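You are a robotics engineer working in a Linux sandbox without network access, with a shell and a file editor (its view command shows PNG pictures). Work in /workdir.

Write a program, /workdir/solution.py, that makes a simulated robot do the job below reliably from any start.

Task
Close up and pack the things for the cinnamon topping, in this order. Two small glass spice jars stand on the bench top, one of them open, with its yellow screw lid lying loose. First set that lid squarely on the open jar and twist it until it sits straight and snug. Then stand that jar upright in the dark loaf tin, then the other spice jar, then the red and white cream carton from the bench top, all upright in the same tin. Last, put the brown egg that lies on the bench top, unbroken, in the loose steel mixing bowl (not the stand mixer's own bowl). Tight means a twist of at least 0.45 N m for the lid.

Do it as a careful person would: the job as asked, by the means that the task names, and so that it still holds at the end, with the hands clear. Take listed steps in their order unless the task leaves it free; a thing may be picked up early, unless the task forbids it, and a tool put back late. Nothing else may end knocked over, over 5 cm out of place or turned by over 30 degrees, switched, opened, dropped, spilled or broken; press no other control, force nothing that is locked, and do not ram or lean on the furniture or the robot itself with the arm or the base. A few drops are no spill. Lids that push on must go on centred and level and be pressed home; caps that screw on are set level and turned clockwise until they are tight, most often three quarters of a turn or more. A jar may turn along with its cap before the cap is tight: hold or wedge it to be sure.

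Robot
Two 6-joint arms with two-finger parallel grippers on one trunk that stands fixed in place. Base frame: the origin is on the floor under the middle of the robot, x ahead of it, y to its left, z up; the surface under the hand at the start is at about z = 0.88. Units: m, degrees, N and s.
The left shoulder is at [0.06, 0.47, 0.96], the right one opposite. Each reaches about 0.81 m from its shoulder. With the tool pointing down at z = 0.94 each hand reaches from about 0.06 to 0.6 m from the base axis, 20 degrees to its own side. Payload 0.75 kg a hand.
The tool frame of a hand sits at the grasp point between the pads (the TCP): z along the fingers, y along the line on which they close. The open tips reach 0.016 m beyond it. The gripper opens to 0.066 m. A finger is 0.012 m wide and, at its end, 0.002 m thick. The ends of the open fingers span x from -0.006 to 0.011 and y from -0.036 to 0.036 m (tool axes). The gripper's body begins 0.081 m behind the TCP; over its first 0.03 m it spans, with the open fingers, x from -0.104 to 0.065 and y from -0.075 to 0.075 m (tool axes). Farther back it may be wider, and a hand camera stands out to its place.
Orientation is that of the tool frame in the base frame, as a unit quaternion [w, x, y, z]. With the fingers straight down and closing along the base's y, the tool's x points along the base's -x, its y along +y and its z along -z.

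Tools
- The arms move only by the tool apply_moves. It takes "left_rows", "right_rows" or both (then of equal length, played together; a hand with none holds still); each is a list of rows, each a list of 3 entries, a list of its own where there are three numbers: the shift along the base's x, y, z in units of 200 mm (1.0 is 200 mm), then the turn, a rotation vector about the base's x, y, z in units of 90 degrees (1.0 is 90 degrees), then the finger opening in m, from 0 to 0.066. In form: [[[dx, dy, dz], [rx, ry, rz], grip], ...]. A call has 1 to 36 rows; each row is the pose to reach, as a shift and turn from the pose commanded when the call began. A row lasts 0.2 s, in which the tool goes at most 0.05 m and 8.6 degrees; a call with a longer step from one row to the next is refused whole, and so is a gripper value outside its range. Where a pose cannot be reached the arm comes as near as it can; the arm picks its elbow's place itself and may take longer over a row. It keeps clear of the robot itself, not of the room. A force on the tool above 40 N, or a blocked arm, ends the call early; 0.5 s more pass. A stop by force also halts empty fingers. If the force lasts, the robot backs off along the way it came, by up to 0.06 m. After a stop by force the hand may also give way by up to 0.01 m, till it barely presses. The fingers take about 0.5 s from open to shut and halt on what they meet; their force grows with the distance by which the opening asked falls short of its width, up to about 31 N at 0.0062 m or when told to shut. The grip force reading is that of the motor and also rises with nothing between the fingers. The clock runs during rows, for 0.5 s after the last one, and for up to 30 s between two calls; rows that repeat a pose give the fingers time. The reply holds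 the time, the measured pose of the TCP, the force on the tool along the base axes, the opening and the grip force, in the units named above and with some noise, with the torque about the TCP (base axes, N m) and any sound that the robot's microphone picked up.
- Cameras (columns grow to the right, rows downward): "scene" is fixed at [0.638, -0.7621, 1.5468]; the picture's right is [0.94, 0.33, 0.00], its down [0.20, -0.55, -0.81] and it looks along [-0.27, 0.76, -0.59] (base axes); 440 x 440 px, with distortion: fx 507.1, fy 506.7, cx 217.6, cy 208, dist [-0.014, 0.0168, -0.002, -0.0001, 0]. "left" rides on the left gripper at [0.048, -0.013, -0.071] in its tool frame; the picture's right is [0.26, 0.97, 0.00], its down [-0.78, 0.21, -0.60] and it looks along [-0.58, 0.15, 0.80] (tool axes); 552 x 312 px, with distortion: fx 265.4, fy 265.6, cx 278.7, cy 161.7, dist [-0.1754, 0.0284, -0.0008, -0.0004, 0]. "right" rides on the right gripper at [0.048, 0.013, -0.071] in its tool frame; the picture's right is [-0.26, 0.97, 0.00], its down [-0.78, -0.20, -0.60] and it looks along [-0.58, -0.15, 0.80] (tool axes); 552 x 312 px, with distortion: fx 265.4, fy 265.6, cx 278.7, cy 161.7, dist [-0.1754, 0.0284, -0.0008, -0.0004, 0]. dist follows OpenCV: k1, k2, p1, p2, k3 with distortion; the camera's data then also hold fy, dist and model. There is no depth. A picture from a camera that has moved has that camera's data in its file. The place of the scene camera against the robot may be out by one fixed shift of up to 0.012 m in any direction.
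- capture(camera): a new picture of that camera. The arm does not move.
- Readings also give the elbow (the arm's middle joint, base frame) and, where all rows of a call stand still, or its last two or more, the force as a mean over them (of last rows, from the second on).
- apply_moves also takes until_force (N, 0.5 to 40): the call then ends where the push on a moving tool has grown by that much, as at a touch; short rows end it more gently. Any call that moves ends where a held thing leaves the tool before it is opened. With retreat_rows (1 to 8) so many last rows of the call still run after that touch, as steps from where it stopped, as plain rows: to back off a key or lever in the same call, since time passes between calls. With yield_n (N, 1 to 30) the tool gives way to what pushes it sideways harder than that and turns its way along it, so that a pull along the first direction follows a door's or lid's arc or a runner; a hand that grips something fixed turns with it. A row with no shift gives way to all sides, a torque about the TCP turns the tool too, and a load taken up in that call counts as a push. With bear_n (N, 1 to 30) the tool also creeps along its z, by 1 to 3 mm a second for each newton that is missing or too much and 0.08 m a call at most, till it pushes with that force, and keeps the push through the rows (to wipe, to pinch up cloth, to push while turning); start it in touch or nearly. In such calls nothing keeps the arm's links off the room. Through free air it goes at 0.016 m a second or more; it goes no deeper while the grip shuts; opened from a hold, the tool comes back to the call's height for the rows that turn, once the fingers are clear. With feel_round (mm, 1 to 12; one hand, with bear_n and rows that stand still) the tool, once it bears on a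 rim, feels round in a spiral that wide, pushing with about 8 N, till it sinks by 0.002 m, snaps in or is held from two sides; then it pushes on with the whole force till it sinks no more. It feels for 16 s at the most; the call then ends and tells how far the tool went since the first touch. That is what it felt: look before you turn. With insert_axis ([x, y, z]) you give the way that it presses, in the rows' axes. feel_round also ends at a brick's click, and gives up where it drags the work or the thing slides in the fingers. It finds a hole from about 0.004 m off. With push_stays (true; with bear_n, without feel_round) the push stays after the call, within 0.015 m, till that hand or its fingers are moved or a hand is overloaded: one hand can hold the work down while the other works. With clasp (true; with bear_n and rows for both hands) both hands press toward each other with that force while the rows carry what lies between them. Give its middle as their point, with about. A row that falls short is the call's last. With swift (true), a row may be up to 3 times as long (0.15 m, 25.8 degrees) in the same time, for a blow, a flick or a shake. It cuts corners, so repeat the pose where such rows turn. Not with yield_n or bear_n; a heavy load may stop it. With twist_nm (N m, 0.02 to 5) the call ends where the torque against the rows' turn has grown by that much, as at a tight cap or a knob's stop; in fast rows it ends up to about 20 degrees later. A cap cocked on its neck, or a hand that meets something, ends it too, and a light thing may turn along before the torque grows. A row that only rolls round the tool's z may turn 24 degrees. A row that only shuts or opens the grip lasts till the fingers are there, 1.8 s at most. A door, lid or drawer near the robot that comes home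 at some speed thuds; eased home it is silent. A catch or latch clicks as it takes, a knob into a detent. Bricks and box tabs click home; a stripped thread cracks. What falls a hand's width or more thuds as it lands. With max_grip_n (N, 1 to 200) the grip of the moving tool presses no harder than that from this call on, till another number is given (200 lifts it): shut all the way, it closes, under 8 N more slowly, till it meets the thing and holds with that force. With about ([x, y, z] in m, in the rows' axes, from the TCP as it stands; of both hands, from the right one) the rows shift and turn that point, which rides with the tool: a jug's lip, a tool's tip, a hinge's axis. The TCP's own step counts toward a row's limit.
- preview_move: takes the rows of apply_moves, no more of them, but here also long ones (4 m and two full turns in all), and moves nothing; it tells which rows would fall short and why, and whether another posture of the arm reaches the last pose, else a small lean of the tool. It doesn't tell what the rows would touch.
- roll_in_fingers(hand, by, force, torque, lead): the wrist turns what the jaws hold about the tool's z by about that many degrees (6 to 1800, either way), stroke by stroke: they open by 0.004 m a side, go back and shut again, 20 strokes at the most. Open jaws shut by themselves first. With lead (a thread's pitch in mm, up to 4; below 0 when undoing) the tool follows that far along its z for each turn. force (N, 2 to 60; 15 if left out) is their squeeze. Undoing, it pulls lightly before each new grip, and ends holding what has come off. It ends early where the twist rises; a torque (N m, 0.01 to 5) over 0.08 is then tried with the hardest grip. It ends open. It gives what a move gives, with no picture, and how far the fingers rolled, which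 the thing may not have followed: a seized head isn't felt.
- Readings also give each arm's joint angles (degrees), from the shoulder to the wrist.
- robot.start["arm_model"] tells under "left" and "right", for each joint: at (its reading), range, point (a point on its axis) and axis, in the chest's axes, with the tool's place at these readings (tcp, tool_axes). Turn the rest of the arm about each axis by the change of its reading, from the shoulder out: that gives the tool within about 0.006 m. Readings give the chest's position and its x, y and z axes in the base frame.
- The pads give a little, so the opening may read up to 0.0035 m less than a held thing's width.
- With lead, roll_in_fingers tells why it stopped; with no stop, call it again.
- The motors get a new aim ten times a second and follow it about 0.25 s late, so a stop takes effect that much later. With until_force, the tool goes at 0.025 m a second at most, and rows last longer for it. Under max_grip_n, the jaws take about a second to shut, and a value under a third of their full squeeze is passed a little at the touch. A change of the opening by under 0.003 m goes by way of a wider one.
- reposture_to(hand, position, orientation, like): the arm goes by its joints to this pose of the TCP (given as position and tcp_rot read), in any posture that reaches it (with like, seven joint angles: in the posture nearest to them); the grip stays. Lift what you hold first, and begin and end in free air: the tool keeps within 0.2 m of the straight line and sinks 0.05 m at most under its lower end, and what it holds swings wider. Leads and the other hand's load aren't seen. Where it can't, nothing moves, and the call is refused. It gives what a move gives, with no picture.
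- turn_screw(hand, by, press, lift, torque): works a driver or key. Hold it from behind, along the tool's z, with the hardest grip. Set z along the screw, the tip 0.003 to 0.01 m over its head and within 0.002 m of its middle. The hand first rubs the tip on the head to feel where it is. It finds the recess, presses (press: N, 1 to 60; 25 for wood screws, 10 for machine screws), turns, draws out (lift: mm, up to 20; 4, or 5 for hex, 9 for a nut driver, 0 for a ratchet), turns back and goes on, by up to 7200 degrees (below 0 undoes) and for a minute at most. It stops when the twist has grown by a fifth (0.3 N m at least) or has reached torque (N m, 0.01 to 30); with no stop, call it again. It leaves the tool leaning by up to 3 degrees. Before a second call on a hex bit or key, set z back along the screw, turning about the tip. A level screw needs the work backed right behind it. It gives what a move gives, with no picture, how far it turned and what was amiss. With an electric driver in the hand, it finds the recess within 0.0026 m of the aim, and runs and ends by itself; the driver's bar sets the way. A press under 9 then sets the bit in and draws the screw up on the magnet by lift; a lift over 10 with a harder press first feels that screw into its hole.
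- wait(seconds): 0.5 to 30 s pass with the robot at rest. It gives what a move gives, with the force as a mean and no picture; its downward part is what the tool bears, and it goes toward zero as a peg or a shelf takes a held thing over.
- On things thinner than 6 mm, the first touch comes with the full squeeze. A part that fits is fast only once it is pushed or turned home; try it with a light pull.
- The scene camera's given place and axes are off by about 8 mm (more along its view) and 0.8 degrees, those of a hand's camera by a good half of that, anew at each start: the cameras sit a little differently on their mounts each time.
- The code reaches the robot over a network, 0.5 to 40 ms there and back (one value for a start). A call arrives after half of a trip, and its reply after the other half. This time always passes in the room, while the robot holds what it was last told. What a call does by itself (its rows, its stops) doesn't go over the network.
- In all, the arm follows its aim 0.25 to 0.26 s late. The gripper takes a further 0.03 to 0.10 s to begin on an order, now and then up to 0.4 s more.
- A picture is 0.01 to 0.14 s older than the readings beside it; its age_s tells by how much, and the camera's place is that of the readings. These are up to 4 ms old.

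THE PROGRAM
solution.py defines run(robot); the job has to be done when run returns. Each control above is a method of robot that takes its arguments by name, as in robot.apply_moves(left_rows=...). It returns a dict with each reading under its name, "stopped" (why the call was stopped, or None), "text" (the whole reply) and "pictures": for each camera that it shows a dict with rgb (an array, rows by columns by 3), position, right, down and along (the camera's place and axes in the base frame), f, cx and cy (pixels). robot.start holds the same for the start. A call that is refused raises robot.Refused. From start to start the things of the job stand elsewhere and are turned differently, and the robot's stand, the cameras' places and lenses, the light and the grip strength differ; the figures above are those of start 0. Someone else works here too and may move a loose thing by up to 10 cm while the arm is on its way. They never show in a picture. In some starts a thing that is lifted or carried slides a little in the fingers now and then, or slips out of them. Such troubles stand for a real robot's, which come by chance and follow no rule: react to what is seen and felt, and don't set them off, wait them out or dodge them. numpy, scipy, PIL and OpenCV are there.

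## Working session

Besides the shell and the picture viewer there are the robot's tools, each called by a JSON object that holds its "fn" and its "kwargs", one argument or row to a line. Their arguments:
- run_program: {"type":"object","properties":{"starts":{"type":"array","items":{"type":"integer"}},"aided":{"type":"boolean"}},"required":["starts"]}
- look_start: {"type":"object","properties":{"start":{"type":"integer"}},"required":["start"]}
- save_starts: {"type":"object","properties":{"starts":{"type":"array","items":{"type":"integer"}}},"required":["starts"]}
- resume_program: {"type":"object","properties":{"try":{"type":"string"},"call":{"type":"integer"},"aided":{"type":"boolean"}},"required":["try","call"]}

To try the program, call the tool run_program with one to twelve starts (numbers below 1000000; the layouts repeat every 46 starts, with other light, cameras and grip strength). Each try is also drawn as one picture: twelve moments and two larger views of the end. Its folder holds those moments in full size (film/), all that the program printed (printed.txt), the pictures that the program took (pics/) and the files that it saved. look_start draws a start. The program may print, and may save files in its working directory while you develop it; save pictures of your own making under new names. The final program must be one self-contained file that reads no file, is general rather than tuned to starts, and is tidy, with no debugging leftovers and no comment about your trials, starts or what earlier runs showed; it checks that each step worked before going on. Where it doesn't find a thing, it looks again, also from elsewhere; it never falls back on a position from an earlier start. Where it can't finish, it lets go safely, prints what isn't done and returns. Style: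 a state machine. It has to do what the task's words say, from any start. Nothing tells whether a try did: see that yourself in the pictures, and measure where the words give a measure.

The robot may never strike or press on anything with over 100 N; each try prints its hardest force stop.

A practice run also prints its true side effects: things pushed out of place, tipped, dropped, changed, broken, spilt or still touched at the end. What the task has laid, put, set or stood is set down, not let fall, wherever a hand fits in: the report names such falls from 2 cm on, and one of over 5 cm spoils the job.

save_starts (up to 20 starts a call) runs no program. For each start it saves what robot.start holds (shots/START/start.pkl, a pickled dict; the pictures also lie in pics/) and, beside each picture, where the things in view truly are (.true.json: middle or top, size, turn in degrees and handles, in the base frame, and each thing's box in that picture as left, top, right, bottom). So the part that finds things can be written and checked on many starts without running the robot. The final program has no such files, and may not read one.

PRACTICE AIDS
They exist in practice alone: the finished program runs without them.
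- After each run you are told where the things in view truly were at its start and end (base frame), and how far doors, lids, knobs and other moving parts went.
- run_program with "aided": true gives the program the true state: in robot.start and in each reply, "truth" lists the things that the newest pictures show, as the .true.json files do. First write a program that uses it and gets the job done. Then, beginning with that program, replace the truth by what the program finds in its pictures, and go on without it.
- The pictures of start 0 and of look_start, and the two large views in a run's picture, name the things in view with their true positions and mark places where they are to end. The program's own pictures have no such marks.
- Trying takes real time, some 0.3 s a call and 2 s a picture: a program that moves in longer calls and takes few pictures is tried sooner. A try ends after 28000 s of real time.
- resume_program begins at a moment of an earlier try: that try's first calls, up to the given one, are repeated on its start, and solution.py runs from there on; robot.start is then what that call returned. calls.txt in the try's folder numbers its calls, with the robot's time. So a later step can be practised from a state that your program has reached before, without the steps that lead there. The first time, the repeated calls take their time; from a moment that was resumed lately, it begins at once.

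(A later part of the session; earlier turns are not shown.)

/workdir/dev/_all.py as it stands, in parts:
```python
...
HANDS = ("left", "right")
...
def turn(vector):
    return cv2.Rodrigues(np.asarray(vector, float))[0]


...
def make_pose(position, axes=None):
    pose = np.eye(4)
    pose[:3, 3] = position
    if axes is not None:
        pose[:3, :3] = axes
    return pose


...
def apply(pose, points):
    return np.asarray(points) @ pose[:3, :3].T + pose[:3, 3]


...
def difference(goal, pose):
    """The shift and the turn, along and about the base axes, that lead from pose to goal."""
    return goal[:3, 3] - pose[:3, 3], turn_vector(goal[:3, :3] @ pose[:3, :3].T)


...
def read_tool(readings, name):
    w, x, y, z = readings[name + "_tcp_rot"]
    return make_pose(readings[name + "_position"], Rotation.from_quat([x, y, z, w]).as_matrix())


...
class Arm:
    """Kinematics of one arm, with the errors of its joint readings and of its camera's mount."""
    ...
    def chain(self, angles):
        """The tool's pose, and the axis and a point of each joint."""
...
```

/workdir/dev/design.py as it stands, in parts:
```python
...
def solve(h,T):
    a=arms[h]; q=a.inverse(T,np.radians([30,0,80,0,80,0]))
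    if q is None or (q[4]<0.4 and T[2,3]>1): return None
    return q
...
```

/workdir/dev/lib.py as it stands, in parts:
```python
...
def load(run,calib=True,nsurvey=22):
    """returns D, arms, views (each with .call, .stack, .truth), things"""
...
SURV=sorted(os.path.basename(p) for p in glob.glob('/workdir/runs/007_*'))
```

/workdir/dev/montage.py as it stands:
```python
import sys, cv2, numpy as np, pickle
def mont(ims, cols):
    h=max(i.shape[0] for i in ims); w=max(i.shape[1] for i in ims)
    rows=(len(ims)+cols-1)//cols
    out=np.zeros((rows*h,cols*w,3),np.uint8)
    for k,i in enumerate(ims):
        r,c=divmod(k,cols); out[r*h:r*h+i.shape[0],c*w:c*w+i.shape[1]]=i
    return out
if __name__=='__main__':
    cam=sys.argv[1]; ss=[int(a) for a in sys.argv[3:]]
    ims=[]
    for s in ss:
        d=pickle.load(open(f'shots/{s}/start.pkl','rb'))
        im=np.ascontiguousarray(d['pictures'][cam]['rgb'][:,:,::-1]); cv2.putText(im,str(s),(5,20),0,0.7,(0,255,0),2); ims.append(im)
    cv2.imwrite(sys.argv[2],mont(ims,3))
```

View /workdir/dev/m1.png

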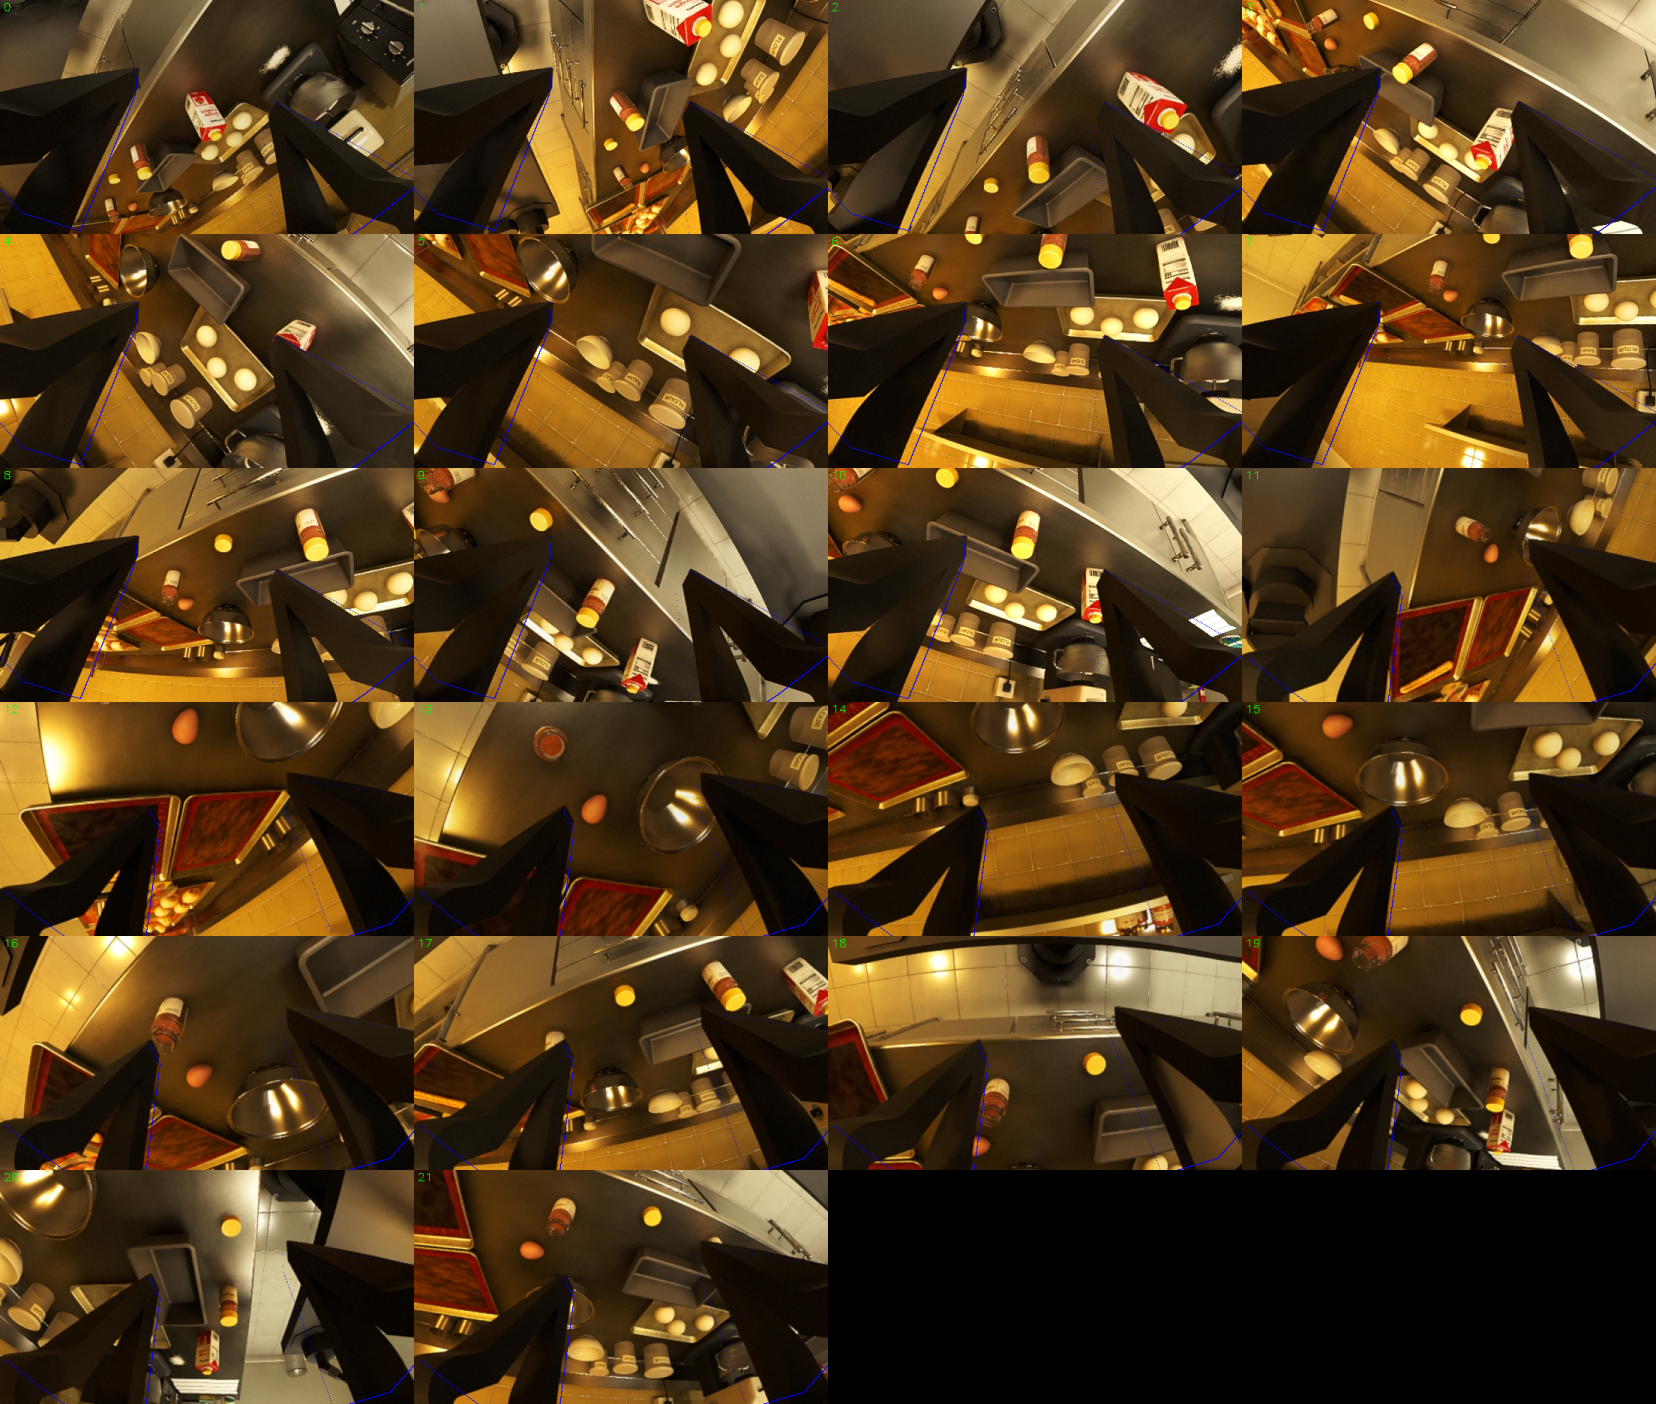

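```bash
cd /workdir/dev; cat > t3.py <<'E'
from lib import *
def grav(a,q):
    T,A,P=a.chain(q); p=T[:3,3]; tau=np.zeros(6)
    for pos,m,n in [((P[1]+P[2])/2,0.8,2),((P[2]+P[4])/2,0.9,3),(P[4]+(p-P[4])*0.45,1.0,6),(apply(T,[-0.08,0,-0.1]),0.1,6)]:
        for i in range(n): tau[i]+=A[i]@np.cross(pos-P[i],[0,0,-9.81*m])
    return tau
for run in SURV[:5]:
    D,arms,V=load(run)
    for h in HANDS:
        a=arms[h]; cmd=read_tool(D['start'],h); R=[]; qp=np.radians(D['start'][h+'_joint angles'])[Arm.JOINTS]
        for n,kw,r,st in D['calls']:
            if h+'_rows' not in kw: continue
            row=kw[h+'_rows'][-1]; cmd=make_pose(cmd[:3,3]+np.array(row[0])*.2,turn(np.array(row[1])*np.pi/2)@cmd[:3,:3])
            q=np.radians(r[h+'_joint angles'])[Arm.JOINTS]; T,A,P=a.chain(q); Jm=np.vstack([np.cross(A,T[:3,3]-P).T,A.T])
            tau=Jm.T@np.r_[r[h+'_wrist_force'],r[h+'_wrist_torque']]
            R.append((np.r_[difference(cmd,read_tool(r,h))],Jm,np.sign(q-qp)*(np.abs(q-qp)>.03),tau,grav(a,q))); qp=q
        # cartesian lag = bias + J (kg*grav + kf*tau)
        A=np.vstack([np.hstack([np.eye(6),J*g,J*t]) for _,J,s,t,g in R]); y=np.concatenate([r[0] for r in R]); w=np.tile([1,1,1,.3,.3,.3],len(R))
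        A=A*w[:,None]; x=np.linalg.solve(A.T@A+1e-5*np.eye(18),A.T@(y*w)); res=((y*w-A@x)/w).reshape(-1,6)
        print(run[4:],h,'bias',x[:3]*1000,np.degrees(x[3:6]),'g',np.degrees(x[7:11]),'f',np.degrees(x[12:]),'res',res[:,:3].std()*1000,np.degrees(res[:,3:].std()).round(2))
        print('      tau*dir',np.array([np.sum(np.array([r[2]*r[3] for r in R]),0)/np.sum(np.abs([r[2] for r in R]),0)])[0],'sd',np.std([r[3] for r in R],0))
E
python3 t3.py; cat > t4.py <<'E'
from lib import *
D,arms,V=load('007_start17'); ims=[]
for h in HANDS:
    st=np.stack([v.rgb for v in V if v.arm.name==h]); m=np.percentile(st,85,axis=0); im=(255*(m/255)**.5).astype(np.uint8)[:,:,::-1]
    ims.append(cv2.resize(im,None,fx=1.5,fy=1.5))
cv2.imwrite('m1.png',mont(ims,2))
E
python3 t4.py
```

```text
start0 left bias [ 0.93  0.62 -3.2 ] [ 0.16  0.52 -0.04] g [-0.07 -0.14 -0.61  0.14] f [-0.   -0.02  0.05 -0.16 -0.05 -0.97] res 1.1714497314746726 0.29
      tau*dir [-0.3   0.54 -2.   -0.04  0.45 -0.02] sd [0.55 1.03 2.52 0.42 1.55 0.04]
start0 right bias [ 0.82  1.06 -6.11] [-0.36 -0.01 -0.26] g [-0.08 -0.14  0.53  0.79] f [-0.15 -0.14  0.26 -0.18 -0.24 -2.37] res 1.6648210598707998 0.53
      tau*dir [ 0.37 -0.1  -0.52 -0.07  0.03 -0.03] sd [0.64 1.73 3.36 0.31 2.42 0.03]
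start1 left bias [ 0.35  0.23 -3.68] [ 0.38  0.76 -0.01] g [-0.2  -0.1  -1.48 -0.39] f [-0.03  0.31  0.02  0.06 -0.05 -1.74] res 0.9998052046805326 0.3
      tau*dir [ 0.04  1.24 -3.42 -0.13  0.92 -0.03] sd [0.63 1.28 3.3  0.36 2.22 0.05]
start1 right bias [ 0.4   0.1  -5.04] [-0.6   0.45 -0.28] g [-0.09 -0.24  0.4   0.35] f [-0.42 -0.12  0.16 -1.09 -0.07  2.73] res 1.5479855994850056 0.44
      tau*dir [ 0.25 -0.17  0.53 -0.04 -0.58 -0.02] sd [0.54 1.89 3.47 0.33 2.54 0.04]
start10 left bias [  1.26  -2.07 -10.26] [0.85 0.23 0.17] g [-0.02 -0.23 -0.89  0.35] f [-0.09 -0.19  0.01  0.23  0.08  2.6 ] res 1.3250870438241429 0.47
      tau*dir [ 0.01  0.69 -1.79 -0.16  0.3  -0.  ] sd [0.56 0.93 2.18 0.32 1.47 0.02]
start10 right bias [ 0.95  1.5  -7.37] [-0.68  0.54 -0.21] g [-0.08 -0.26  0.38  0.63] f [ 0.06 -0.23  0.32 -1.66 -0.24 -1.6 ] res 1.7982969615950122 0.45
      tau*dir [-0.2   0.67 -0.9  -0.13  1.04 -0.03] sd [0.71 1.65 3.31 0.25 2.71 0.04]
start12 left bias [ 0.47 -0.   -3.65] [ 0.17  0.51 -0.06] g [-0.12 -0.13 -0.46  0.04] f [-0.03  0.04  0.05 -0.4  -0.07  1.13] res 0.7220445661428514 0.21
      tau*dir [ 0.17  0.8  -1.85 -0.28  0.99 -0.  ] sd [0.62 1.07 2.14 0.43 1.4  0.03]
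start12 right bias [ 1.17  0.97 -6.48] [-0.51  0.41 -0.12] g [-0.09 -0.2  -0.24  0.6 ] f [-0.13 -0.24  0.37 -0.47 -0.21 -2.95] res 1.6729387523625974 0.46
      tau*dir [ 0.22 -0.13 -0.65  0.01 -0.29 -0.02] sd [0.6  1.53 2.81 0.19 2.2  0.04]
start17 left bias [ 0.96 -2.44 -9.61] [0.91 0.05 0.07] g [-0.08 -0.16 -0.56  0.14] f [-0.05  0.07 -0.11 -0.26  0.16  4.76] res 1.0976732960502618 0.43
      tau*dir [ 0.05  0.31 -0.72 -0.07 -0.09 -0.  ] sd [0.42 1.   2.07 0.21 1.21 0.03]
start17 right bias [ 2.57  2.07 -4.94] [-0.31 -0.1  -0.21] g [-0.14  0.01  0.44  0.27] f [-0.03 -0.38  0.29 -0.4  -0.21 -4.14] res 1.4757050313005993 0.42
      tau*dir [ 0.22 -0.85  0.02  0.02 -0.21 -0.02] sd [0.5  1.36 2.23 0.17 1.68 0.04]
```

```bash
cd /workdir; ls; ls src dev dev/exp runs; cat src/p1_base.py
```

```text
dev
pics
runs
shots
solution.py
src
start0
dev:
_all.py
base0.py
bx.sh
cache
design.py
e1.py
err_004_start0.pkl
err_004_start3.pkl
err_004_start7.pkl
exp
fitm.py
fitm2.py
geo.py
lag.py
lay.py
lib.py
m1.png
m2.png
mlog.py
montage.py
pose_004_start0.pkl
pose_004_start3.pkl
pose_004_start7.pkl
rec.py
sfm.py
t2.py
t3.py
t4.py
t_cal.py
t_ik.py
v1.py

dev/exp:
cal.py
common.py
hyst.py
shape.py
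survey.py

runs:
003_start0
004_start0
004_start3
004_start7
005_start0
006_start3
007_start0
007_start1
007_start10
007_start12
007_start17
007_start2
007_start27
007_start6

src:
p1_base.py
p2_calib.py
p5_hand.py
"""Cap the open spice jar, pack both jars and the cream carton in the loaf tin, put the egg in the bowl.

The program first calibrates both arms from their own cameras, then finds the things by fitting their
known shapes to the pictures, and works through the job as a state machine in which every state
checks its result. All poses are true poses in the base frame unless they are called "read".
"""
import itertools

import cv2
import numpy as np
from scipy.ndimage import map_coordinates
from scipy.spatial.transform import Rotation

HANDS = ("left", "right")
UP = np.array([0.0, 0.0, 1.0])
BENCH = 0.88
OPEN = 0.066


# ---------------------------------------------------------------------------------------------
# Geometry: a pose is a 4 x 4 matrix
# ---------------------------------------------------------------------------------------------

def turn(vector):
    return cv2.Rodrigues(np.asarray(vector, float))[0]


def turn_vector(matrix):
    return Rotation.from_matrix(matrix).as_rotvec()


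def make_pose(position, axes=None):
    pose = np.eye(4)
    pose[:3, 3] = position
    if axes is not None:
        pose[:3, :3] = axes
    return pose


def nearest_rotation(matrix):
    u, _, vt = np.linalg.svd(matrix)
    return u @ vt


def tool_axes(heading, lean, roll=0.0):
    """Fingers leaning from straight down toward a heading, the hand camera on the trailing side."""
    return Rotation.from_euler("ZYZ", [heading, 180.0 - lean, roll], degrees=True).as_matrix()


def apply(pose, points):
    return np.asarray(points) @ pose[:3, :3].T + pose[:3, 3]


def shifted(pose, shift):
    return make_pose(pose[:3, 3] + shift, pose[:3, :3])


def difference(goal, pose):
    """The shift and the turn, along and about the base axes, that lead from pose to goal."""
    return goal[:3, 3] - pose[:3, 3], turn_vector(goal[:3, :3] @ pose[:3, :3].T)


def between(start, end, step, step_degrees):
    """Evenly spaced poses after start, up to and with end."""
    shift, rotation = difference(end, start)
    count = int(np.ceil(max(norm(shift) / step, np.degrees(norm(rotation)) / step_degrees, 1e-6)))
    return [make_pose(start[:3, 3] + shift * k / count, turn(rotation * k / count) @ start[:3, :3])
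            for k in range(1, count + 1)]


def norm(vectors):
    return np.linalg.norm(vectors, axis=-1)


def unit(vectors):
    return vectors / np.maximum(norm(vectors), 1e-12)[..., None]


def bearing(vector):
    return np.degrees(np.arctan2(vector[1], vector[0]))


def toward(heading):
    return np.array([np.cos(np.radians(heading)), np.sin(np.radians(heading)), 0.0])


def wrapped(degrees, period=360.0):
    return (degrees + period / 2) % period - period / 2


def ring(radius, height, count=36):
    angles = np.arange(count) * 2 * np.pi / count
    return np.stack([radius * np.cos(angles), radius * np.sin(angles), np.full(count, height)], 1)


# ---------------------------------------------------------------------------------------------
# The model of an arm and of its camera
# ---------------------------------------------------------------------------------------------

def read_tool(readings, name):
    w, x, y, z = readings[name + "_tcp_rot"]
    return make_pose(readings[name + "_position"], Rotation.from_quat([x, y, z, w]).as_matrix())


def read_camera(picture):
    axes = np.stack([picture["right"], picture["down"], picture["along"]], 1)
    return make_pose(picture["position"], nearest_rotation(axes))


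class Arm:
    """Kinematics of one arm, with the errors of its joint readings and of its camera's mount."""

    JOINTS = [0, 1, 3, 4, 5, 6]
    SLACK = 0.003
    ERROR_SPREAD = np.r_[np.radians([0.35, 0.35, 0.35, 1.8, 1.8, 2.5]), [0.003] * 3, np.radians([0.35] * 3)]

    def __init__(self, name, start):
        model, chest = start["arm_model"][name], np.array(start["chest position"])
        self.name = name
        self.zero = np.radians(model["at"])[self.JOINTS]
        self.limits = np.radians(model["range"])[self.JOINTS] + np.radians([3.0, -3.0])
        self.points = np.array(model["point"])[self.JOINTS] + chest
        self.axes = unit(np.array(model["axis"])[self.JOINTS])
        self.tool = make_pose(model["tcp"] + chest, nearest_rotation(np.array(model["tool_axes"]).T))
        self.tool, self.axes, self.points = self.chain(np.zeros(6))
        self.zero = np.zeros(6)
        self.shoulder = self.points[1]
        self.mount = np.linalg.inv(read_tool(start, name)) @ read_camera(start["pictures"][name])
        self.errors = np.zeros(12)

    def chain(self, angles):
        """The tool's pose, and the axis and a point of each joint."""
        pose, axes, points = np.eye(4), [], []
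        for axis, point, angle in zip(self.axes, self.points, angles - self.zero):
            axes.append(pose[:3, :3] @ axis)
            points.append(apply(pose, point))
            rotation = turn(axis * angle)
            pose = pose @ make_pose(point - rotation @ point, rotation)
        return pose @ self.tool, np.array(axes), np.array(points)

    def forward(self, angles):
        return self.chain(angles)[0]

    def inverse(self, goal, near):
        """Joint angles for a pose, with the elbow up and nearest to the given ones; None if out of reach."""
        upper, lower = self.points[2] - self.shoulder, self.points[4] - self.points[2]
        wrist = apply(goal, (self.points[4] - self.tool[:3, 3]) @ self.tool[:3, :3]) - self.shoulder
        a, b, c = norm(upper), norm(lower), norm(wrist)
        if not 0.1 < c < a + b - self.SLACK:
            return None
        heading, rise = np.arctan2(wrist[1], wrist[0]), np.arcsin(wrist[2] / c)
        upper_rise = rise + np.arccos((a * a + c * c - b * b) / (2 * a * c))
        lower_rise = rise - np.arccos((b * b + c * c - a * a) / (2 * b * c))
        pitch = np.arctan2(upper[2], upper[0]) - upper_rise
        first = [heading * np.sign(self.axes[0, 2]), pitch, np.arctan2(lower[2], lower[0]) - lower_rise - pitch]
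        rest = turn([0, -first[1] - first[2], 0]) @ turn(-heading * UP) @ goal[:3, :3] @ self.tool[:3, :3].T
        roll, bend = np.arctan2(rest[1, 2], rest[0, 2]), np.arccos(np.clip(rest[2, 2], -1, 1))
        both = np.arctan2(rest[1, 0] - rest[0, 1], rest[0, 0] + rest[1, 1])
        options = []
        for roll, bend in ((roll, bend), (roll + np.pi, -bend)):
            last = np.array([roll * np.sign(self.axes[3, 2]), bend, (both - roll) * np.sign(self.axes[5, 2])])
            options.append(np.r_[first, near[3:] + wrapped(last - near[3:], 2 * np.pi)])
        angles = min(options, key=lambda option: norm(option - near))
        return angles if np.all((angles > self.limits[:, 0]) & (angles < self.limits[:, 1])) else None

    def correction(self, read_angles):
        """What turns a pose that is read at these joint angles into the true one."""
        return self.forward(read_angles + self.errors[:6]) @ np.linalg.inv(self.forward(read_angles))

    def mount_error(self):
        return make_pose(self.errors[6:9], turn(self.errors[9:]))


class View:
    """A picture of a hand camera, with the camera's true pose."""

    def __init__(self, picture, arm, read_angles, opening):
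        self.arm, self.read_angles, self.opening = arm, read_angles, opening
        self.rgb = np.asarray(picture["rgb"])
        self.lens = np.array([[picture["f"], 0, picture["cx"]],
                              [0, picture.get("fy", picture["f"]), picture["cy"]], [0, 0, 1]])
        self.distortion = np.asarray(picture.get("dist", np.zeros(5)), float)
        self.read_pose = read_camera(picture)
        self.update()

    def update(self):
        seat = self.arm.correction(self.read_angles) @ self.read_pose
        self.pose = seat @ self.arm.mount_error()
        self.position = self.pose[:3, 3]
        self.tool = seat @ np.linalg.inv(self.arm.mount)

    def project(self, points):
        """Pixels of points; those behind or far beside the camera land outside the picture."""
        local = (np.asarray(points) - self.position) @ self.pose[:3, :3]
        flat = local[..., :2] / np.maximum(local[..., 2:], 1e-4)
        flat = flat * np.minimum(1.0, 2.5 / np.maximum(norm(flat), 1e-9))[..., None]
        x, y = flat[..., 0], flat[..., 1]
        k1, k2, p1, p2, k3 = self.distortion
        r2 = x * x + y * y
        radial = 1 + r2 * (k1 + r2 * (k2 + r2 * k3))
        u = x * radial + 2 * p1 * x * y + p2 * (r2 + 2 * x * x)
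        v = y * radial + p1 * (r2 + 2 * y * y) + 2 * p2 * x * y
        return np.stack([u, v], -1) * np.diag(self.lens)[:2] + self.lens[:2, 2]

    def local_rays(self, pixels):
        flat = cv2.undistortPointsIter(np.asarray(pixels, float).reshape(-1, 1, 2), self.lens, self.distortion,
                                       None, None, (cv2.TERM_CRITERIA_COUNT, 40, 0)).reshape(-1, 2)
        return unit(np.c_[flat, np.ones(len(flat))])

    def at_height(self, pixels, height):
        """Where the rays through these pixels cross a level plane."""
        rays = self.local_rays(pixels) @ self.pose[:3, :3].T
        return self.position + rays * ((height - self.position[2]) / np.minimum(rays[:, 2], -1e-3))[:, None]

    def outline(self, points, margin=0):
        """Mask of what the convex body with these corners covers."""
        edges = [a + (b - a) * f for a, b in itertools.combinations(np.asarray(points), 2)
                 for f in (0.0, 0.25, 0.5, 0.75, 1.0)] if len(points) <= 16 else points
        mask = np.zeros(self.rgb.shape[:2], np.uint8)
        cv2.fillConvexPoly(mask, cv2.convexHull(np.round(self.project(edges)).astype(np.int32)), 1)
        return cv2.dilate(mask, np.ones((2 * margin + 1,) * 2)) > 0

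    def finger_mask(self, margin):
        return np.logical_or(*[self.outline(apply(self.tool, finger_corners(side, self.opening)), margin)
                               for side in (-1, 1)])


def finger_corners(side, opening):
    """The convex hull of a finger, in the tool frame."""
    sections = [(0.016, -0.006, 0.007, 0.002), (-0.045, -0.019, 0.026, 0.020)]
    return np.array([[x, side * (opening / 2 + y), z] for z, x_low, x_high, thickness in sections
                     for x in (x_low, x_high) for y in (0.0, thickness)])
```

```bash
cd /workdir; cat src/p2_calib.py src/p5_hand.py; cat dev/bx.sh dev/lib.py dev/rec.py dev/exp/common.py
```

```text
# ---------------------------------------------------------------------------------------------
# Self-calibration: rays to the same spot in two pictures have to meet
# ---------------------------------------------------------------------------------------------

def find_features(view):
    grey = (255 * (cv2.cvtColor(view.rgb, cv2.COLOR_RGB2GRAY) / 255.0) ** 0.6).astype(np.uint8)
    sift = cv2.SIFT_create(900, contrastThreshold=0.02, enable_precise_upscale=True)
    spots, marks = sift.detectAndCompute(grey, (~view.finger_mask(16)).astype(np.uint8))
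    if len(spots) < 2:
        return np.zeros((0, 3)), np.zeros((0, 128), np.float32)
    return view.local_rays([spot.pt for spot in spots]), np.sqrt(marks / marks.sum(1, keepdims=True))


def ray_gaps(origin_a, rays_a, origin_b, rays_b):
    """By what angle each pair of rays fails to meet."""
    base = unit(origin_b - origin_a)
    normal_a, normal_b = np.cross(base, rays_a), np.cross(base, rays_b)
    return (normal_a * rays_b).sum(-1) / np.sqrt((normal_a ** 2).sum(-1) + (normal_b ** 2).sum(-1) + 1e-4)


def match_features(views, features, gate):
    """Pairs of like spots whose rays meet within the gate: both views' numbers and both rays."""
    found = [(np.zeros(0, int), np.zeros(0, int), np.zeros((0, 3)), np.zeros((0, 3)))]
    for i, j in itertools.combinations(range(len(views)), 2):
        (local_a, marks_a), (local_b, marks_b) = features[i], features[j]
        base = views[j].position - views[i].position
        if min(len(local_a), len(local_b)) < 2 or norm(base) < 0.02:
            continue
        rays_a, rays_b = local_a @ views[i].pose[:3, :3].T, local_b @ views[j].pose[:3, :3].T
        normals = np.cross(unit(base), rays_a)
        possible = (np.abs(normals @ rays_b.T) < gate * norm(normals)[:, None]) & (rays_a @ rays_b.T > 0.6)
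        distance = np.where(possible, 2 - 2 * marks_a @ marks_b.T, 4.0)
        best = distance.argmin(1)
        first, second = np.partition(distance, 1, axis=1)[:, :2].T
        good = (first < 0.55 * second) & (first < 0.16) & (distance.argmin(0)[best] == np.arange(len(best)))
        if good.sum() >= 5:
            found.append((np.full(good.sum(), i), np.full(good.sum(), j), local_a[good], local_b[best[good]]))
    return [np.concatenate(part) for part in zip(*found)]


def calibrate(arms, views):
    """Fit the arms' errors to the views. Returns how many pairs of spots agree with the fit."""
    features = [find_features(view) for view in views]
    spread = np.concatenate([arm.ERROR_SPREAD for arm in arms])
    pixel = 1 / views[0].lens[0, 0]

    def gaps(errors):
        for arm, part in zip(arms, np.split(errors, len(arms))):
            arm.errors = part
        for view in views:
            view.update()
        poses = np.array([view.pose for view in views])
        rays_a = np.einsum("nij,nj->ni", poses[index_a, :3, :3], local_a)
        rays_b = np.einsum("nij,nj->ni", poses[index_b, :3, :3], local_b)
        return ray_gaps(poses[index_a, :3, 3], rays_a, poses[index_b, :3, 3], rays_b) / pixel

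    errors = np.concatenate([arm.errors for arm in arms])
    for gate, scales in ((0.16, (16, 8, 5, 3, 2, 1.2, 0.8, 0.6)), (0.02, (0.8, 0.6, 0.5, 0.4, 0.4, 0.4))):
        index_a, index_b, local_a, local_b = match_features(views, features, gate)
        for scale in scales:
            misses = gaps(errors)
            slopes = np.stack([gaps(errors + 1e-3 * step) - misses for step in np.diag(spread)], 1) / 1e-3
            weights = 1 / (1 + (misses / scale) ** 2) / (2 * scale) ** 2
            normal = slopes.T @ (slopes * weights[:, None]) + np.eye(len(errors))
            errors = errors - spread * np.linalg.solve(normal, slopes.T @ (misses * weights) + errors / spread)
        misses = gaps(errors)
    return int((np.abs(misses) < 0.7).sum())


# ---------------------------------------------------------------------------------------------
# Moving a hand
# ---------------------------------------------------------------------------------------------

class Setback(Exception):
    """A step did not work as planned."""


class Hand:
    """One arm. Its joints rest within a dead band of their command, so each move pushes every joint
    through that band and then lets the command fall back to where the joint stands."""

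    DEAD_BAND = np.radians([0.15, 0.6, 0.45, 0.0, 0.1, 0.0])

    def __init__(self, robot, name, readings):
        self.robot, self.name, self.readings = robot, name, readings
        self.arm = Arm(name, robot.start)
        self.grip = OPEN

    def read_angles(self):
        return np.radians(self.readings[self.name + "_joint angles"])[Arm.JOINTS]

    def angles(self):
        return self.read_angles() + self.arm.errors[:6]

    def pose(self):
        return self.arm.correction(self.read_angles()) @ read_tool(self.readings, self.name)

    def width(self):
        return self.readings[self.name + "_width"]

    def look(self):
        picture = self.robot.capture(camera=self.name)["pictures"][self.name]
        return View(picture, self.arm, self.read_angles(), self.width())

    def send(self, origin, commands, **options):
        """Play commanded poses from the one commanded now. Returns why the hand stopped, if it did."""
        poses = []
        for command in commands:
            poses += between(poses[-1] if poses else origin, command, 0.045, 8.0)
        for first in range(0, len(poses), 36):
            steps = [difference(pose, poses[first - 1] if first else origin) for pose in poses[first:first + 36]]
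            rows = [[list(shift / 0.2), list(rotation / (np.pi / 2)), self.grip] for shift, rotation in steps]
            self.readings.update(self.robot.apply_moves(**{self.name + "_rows": rows}, **options))
            if self.readings["stopped"]:
                break
        return self.readings["stopped"]

    def joint_path(self, goals, step=0.03, step_degrees=6.0, start=None):
        """Joint angles along straight lines through the goals; None if the arm cannot follow them."""
        path = [self.angles() if start is None else start]
        pose = self.pose() if start is None else self.arm.forward(start)
        for goal in goals:
            for pose in between(pose, goal, step, step_degrees):
                angles = self.arm.inverse(pose, path[-1])
                if angles is None or np.abs(angles - path[-1])[3:].max() > 0.7:
                    return None
                path.append(angles)

    def follow(self, path, **options):
        """Run along a path of joint angles that begins at the present ones."""
        steps = np.diff(path, axis=0)
        read = path[1:] - self.arm.errors[:6]
        pushed = read + self.DEAD_BAND * np.tanh(steps / np.radians(0.03))
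        commands = [self.arm.forward(angles) for angles in [*pushed, pushed[-1], pushed[-1], read[-1]]]
        return self.send(read_tool(self.readings, self.name), commands, **options)

    def move(self, *goals, step=0.03, step_degrees=6.0, **options):
        path = self.joint_path(goals, step, step_degrees)
        if path is None:
            raise Setback(f"the {self.name} arm cannot reach a pose")
        if self.follow(path, **options):
            raise Setback(f"the {self.name} arm was stopped: {self.readings['stopped']}")

    def settle(self, goal, tolerance=0.001, tries=4):
        """Correct the pose until it is within the tolerance."""
        for _ in range(tries):
            shift, rotation = difference(goal, self.pose())
            if norm(shift) < tolerance and norm(rotation) < 10 * tolerance:
                break
            self.move(goal)

    def set_grip(self, opening, **options):
        self.grip = opening
        return self.send(np.eye(4), [np.eye(4)] * 2, **options)
#!/bin/bash
# build an experiment: bx.sh name
cd /workdir; cat src/p[1-6]*.py dev/exp/common.py dev/exp/$1.py dev/rec.py > solution.py; python3 -c "import solution"
import glob,pickle,sys,os,time
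_src=''.join(open(f).read() for f in sorted(glob.glob('/workdir/src/p[0-9]*.py')))
open('/workdir/dev/_all.py','w').write(_src)
from _all import *
from montage import mont
np.set_printoptions(precision=2,suppress=True,linewidth=200)
def load_old(run):
    D=pickle.load(open(f'/workdir/runs/{run}/log.pkl','rb')); arms={h:Arm(h,D['start']) for h in HANDS}
    V=[View(e['pic'],arms[e['cam']],np.radians(e['read'][e['cam']+'_joint angles'])[Arm.JOINTS],e['read'][e['cam']+'_width']) for e in D['log']]
    return D,arms,V
def load(run,calib=True,nsurvey=22):
    """returns D, arms, views (each with .call, .stack, .truth), things"""
    D=pickle.load(open(f'/workdir/runs/{run}/log.pkl','rb')); arms={h:Arm(h,D['start']) for h in HANDS}
    rd=dict(D['start']); V=[]; D['scene']=[]
    for k,(n,kw,r,st) in enumerate(D['calls']):
        if n=='capture':
            h=kw['camera']; p=dict(r['pictures'][h]); p['rgb']=cv2.imdecode(p['rgb'],1)
            if h=='scene': D['scene'].append(p); continue
            v=View(p,arms[h],np.radians(rd[h+'_joint angles'])[Arm.JOINTS],rd[h+'_width']); v.call=k+1; v.stack=st; v.truth=r.get('truth'); V.append(v)
        elif 'time' in r: rd.update(r)
    if calib:
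        f=f'/workdir/dev/cache/{run}.pkl'; os.makedirs('/workdir/dev/cache',exist_ok=True)
        if calib=='new' or not os.path.exists(f):
            calibrate(list(arms.values()),V[:nsurvey]); pickle.dump({h:a.errors for h,a in arms.items()},open(f,'wb'))
        for h,e in pickle.load(open(f,'rb')).items(): arms[h].errors=e
        for v in V: v.update()
    return D,arms,V
def true_things(D):
    T={}
    for tr in [D['start'].get('truth')]+[c[2].get('truth') for c in D['calls'][:47]]:
        for t in tr or []:
            c=np.array(t.get('centre',t.get('top'))); n=t['name']
            if n=='lid': n='lid' if c[2]<.9 else 'jarlid' if c[2]<1 else 'cap'
            n={'single cream carton':'carton','loaf tin':'tin','tin':'x','steel mixing bowl':'bowl'}.get(n,n)
            T.setdefault(n+(f'{c[1]:.3f}' if n=='spice jar' else ''),(c,t.get('yaw'),t))
    for k in [k for k in T if k.startswith('spice')]:
        v=T.pop(k); T['jar2' if norm(v[0][:2]-T['jarlid'][0][:2])<.01 else 'jar1']=v
    return T
def bgr(v): return np.ascontiguousarray(v.rgb[:,:,::-1])
def draw(im,v,P,col=(0,255,0),s=1):
    for u in v.project(P):
        if abs(u).max()<2000: cv2.circle(im,tuple(np.round(((u+.5)*s-.5)*8).astype(int)),4 if s==1 else 8,col,-1,cv2.LINE_AA,3)
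def label(im,t): cv2.putText(im,str(t),(4,14),0,0.5,(0,255,0),1); return im
SURV=sorted(os.path.basename(p) for p in glob.glob('/workdir/runs/007_*'))


# ======== development recorder (not part of the final program) ========
import pickle as _pickle, builtins as _b, traceback as _tb, sys as _sys
class _Rec:
    def __init__(s,robot):
        s._r=robot; s.start=robot.start; s.Refused=robot.Refused; s.calls=[]; s.truth=robot.start.get('truth'); s.t=0; s.notes=[]
    def __getattr__(s,n):
        f=getattr(s._r,n)
        def g(**kw):
            r=f(**kw); s.truth=r.get('truth',s.truth); s.t=r.get('time',s.t)
            fr=_sys._getframe(1); st=[]
            while fr and len(st)<7: st.append(fr.f_code.co_name); fr=fr.f_back
            c=dict(r); c['pictures']={k:{**p,'rgb':cv2.imencode('.png',np.asarray(p['rgb']))[1]} for k,p in r.get('pictures',{}).items()}
            s.calls.append((n,kw,c,st)); return r
        return g
_run=run; _F=None; REC=None
def log(*a):
    _b.print(f'[{len(REC.calls)} {REC.t:.0f}s]',*a,file=_F,flush=True)
def run(robot):
    global _F,REC
    np.set_printoptions(precision=4,suppress=True,linewidth=200)
    REC=_Rec(robot); _F=open('out.txt','w')
    try: _run(REC)
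    except Exception:
        log(_tb.format_exc()); raise
    finally:
        _F.close(); _pickle.dump(dict(start=dict(robot.start),calls=REC.calls,notes=REC.notes),open('log.pkl','wb'))

SURVEY = {
    "left": [(0.20, 0.51, 1.18, 5, 30, 75), (0.26, 0.37, 1.17, -20, 30, 85), (0.27, 0.29, 1.16, -70, -5, 0),
             (0.21, 0.30, 1.14, -55, 35, -50), (0.34, 0.31, 1.29, -70, 40, -80), (0.45, 0.14, 1.21, -50, 35, -45),
             (0.27, 0.18, 1.20, -30, 35, 0), (0.20, 0.07, 1.24, -50, 40, 0), (0.21, 0.07, 1.17, -50, 20, 0),
             (0.18, 0.02, 1.10, -15, 20, -45), (0.24, 0.08, 1.18, 10, 20, 0)],
    "right": [(0.18, -0.24, 1.25, 25, 35, 80), (0.50, -0.24, 1.16, -20, 30, 35), (0.47, -0.25, 1.17, 50, 25, 85),
              (0.47, -0.20, 1.25, 5, 40, 0), (0.43, -0.12, 1.19, 10, 35, 0), (0.42, -0.14, 1.11, -25, 5, 0),
              (0.22, -0.05, 1.16, 10, 25, 15), (0.30, -0.18, 1.14, -15, -15, -30), (0.29, -0.19, 1.13, 10, 25, -65),
              (0.42, -0.19, 1.18, 60, 10, -40), (0.30, -0.19, 1.24, 35, 15, 0)],
}
def survey(robot):
    readings = dict(robot.start)
    hands = {n: Hand(robot, n, readings) for n in HANDS}
    park = {n: make_pose([0.2, s * 0.52, 1.17], tool_axes(0, 15)) for n, s in zip(HANDS, (1, -1))}
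    views = []
    hands["right"].move(park["right"])
    for n in HANDS:
        h = hands[n]
        for row in SURVEY[n]:
            T = make_pose(row[:3], tool_axes(*row[3:]))
            q = h.arm.inverse(T, np.radians([30, 0, 80, 0, 80, 0])); q0 = h.angles()
            k = int(np.ceil(np.abs((q - q0) * [1.5, 1.5, 1.5, 1, 1, 1]).max() / np.radians(7)))
            if h.follow(np.linspace(q0, q, k + 1)): log('stopped', readings['stopped'])
            d = difference(T, h.pose()); log(n, d[0] * 1000, np.degrees(d[1]))
            views.append(h.look())
        if n == "left": h.move(park[n])
    log('calib', calibrate([h.arm for h in hands.values()], views))
    return hands, views
```

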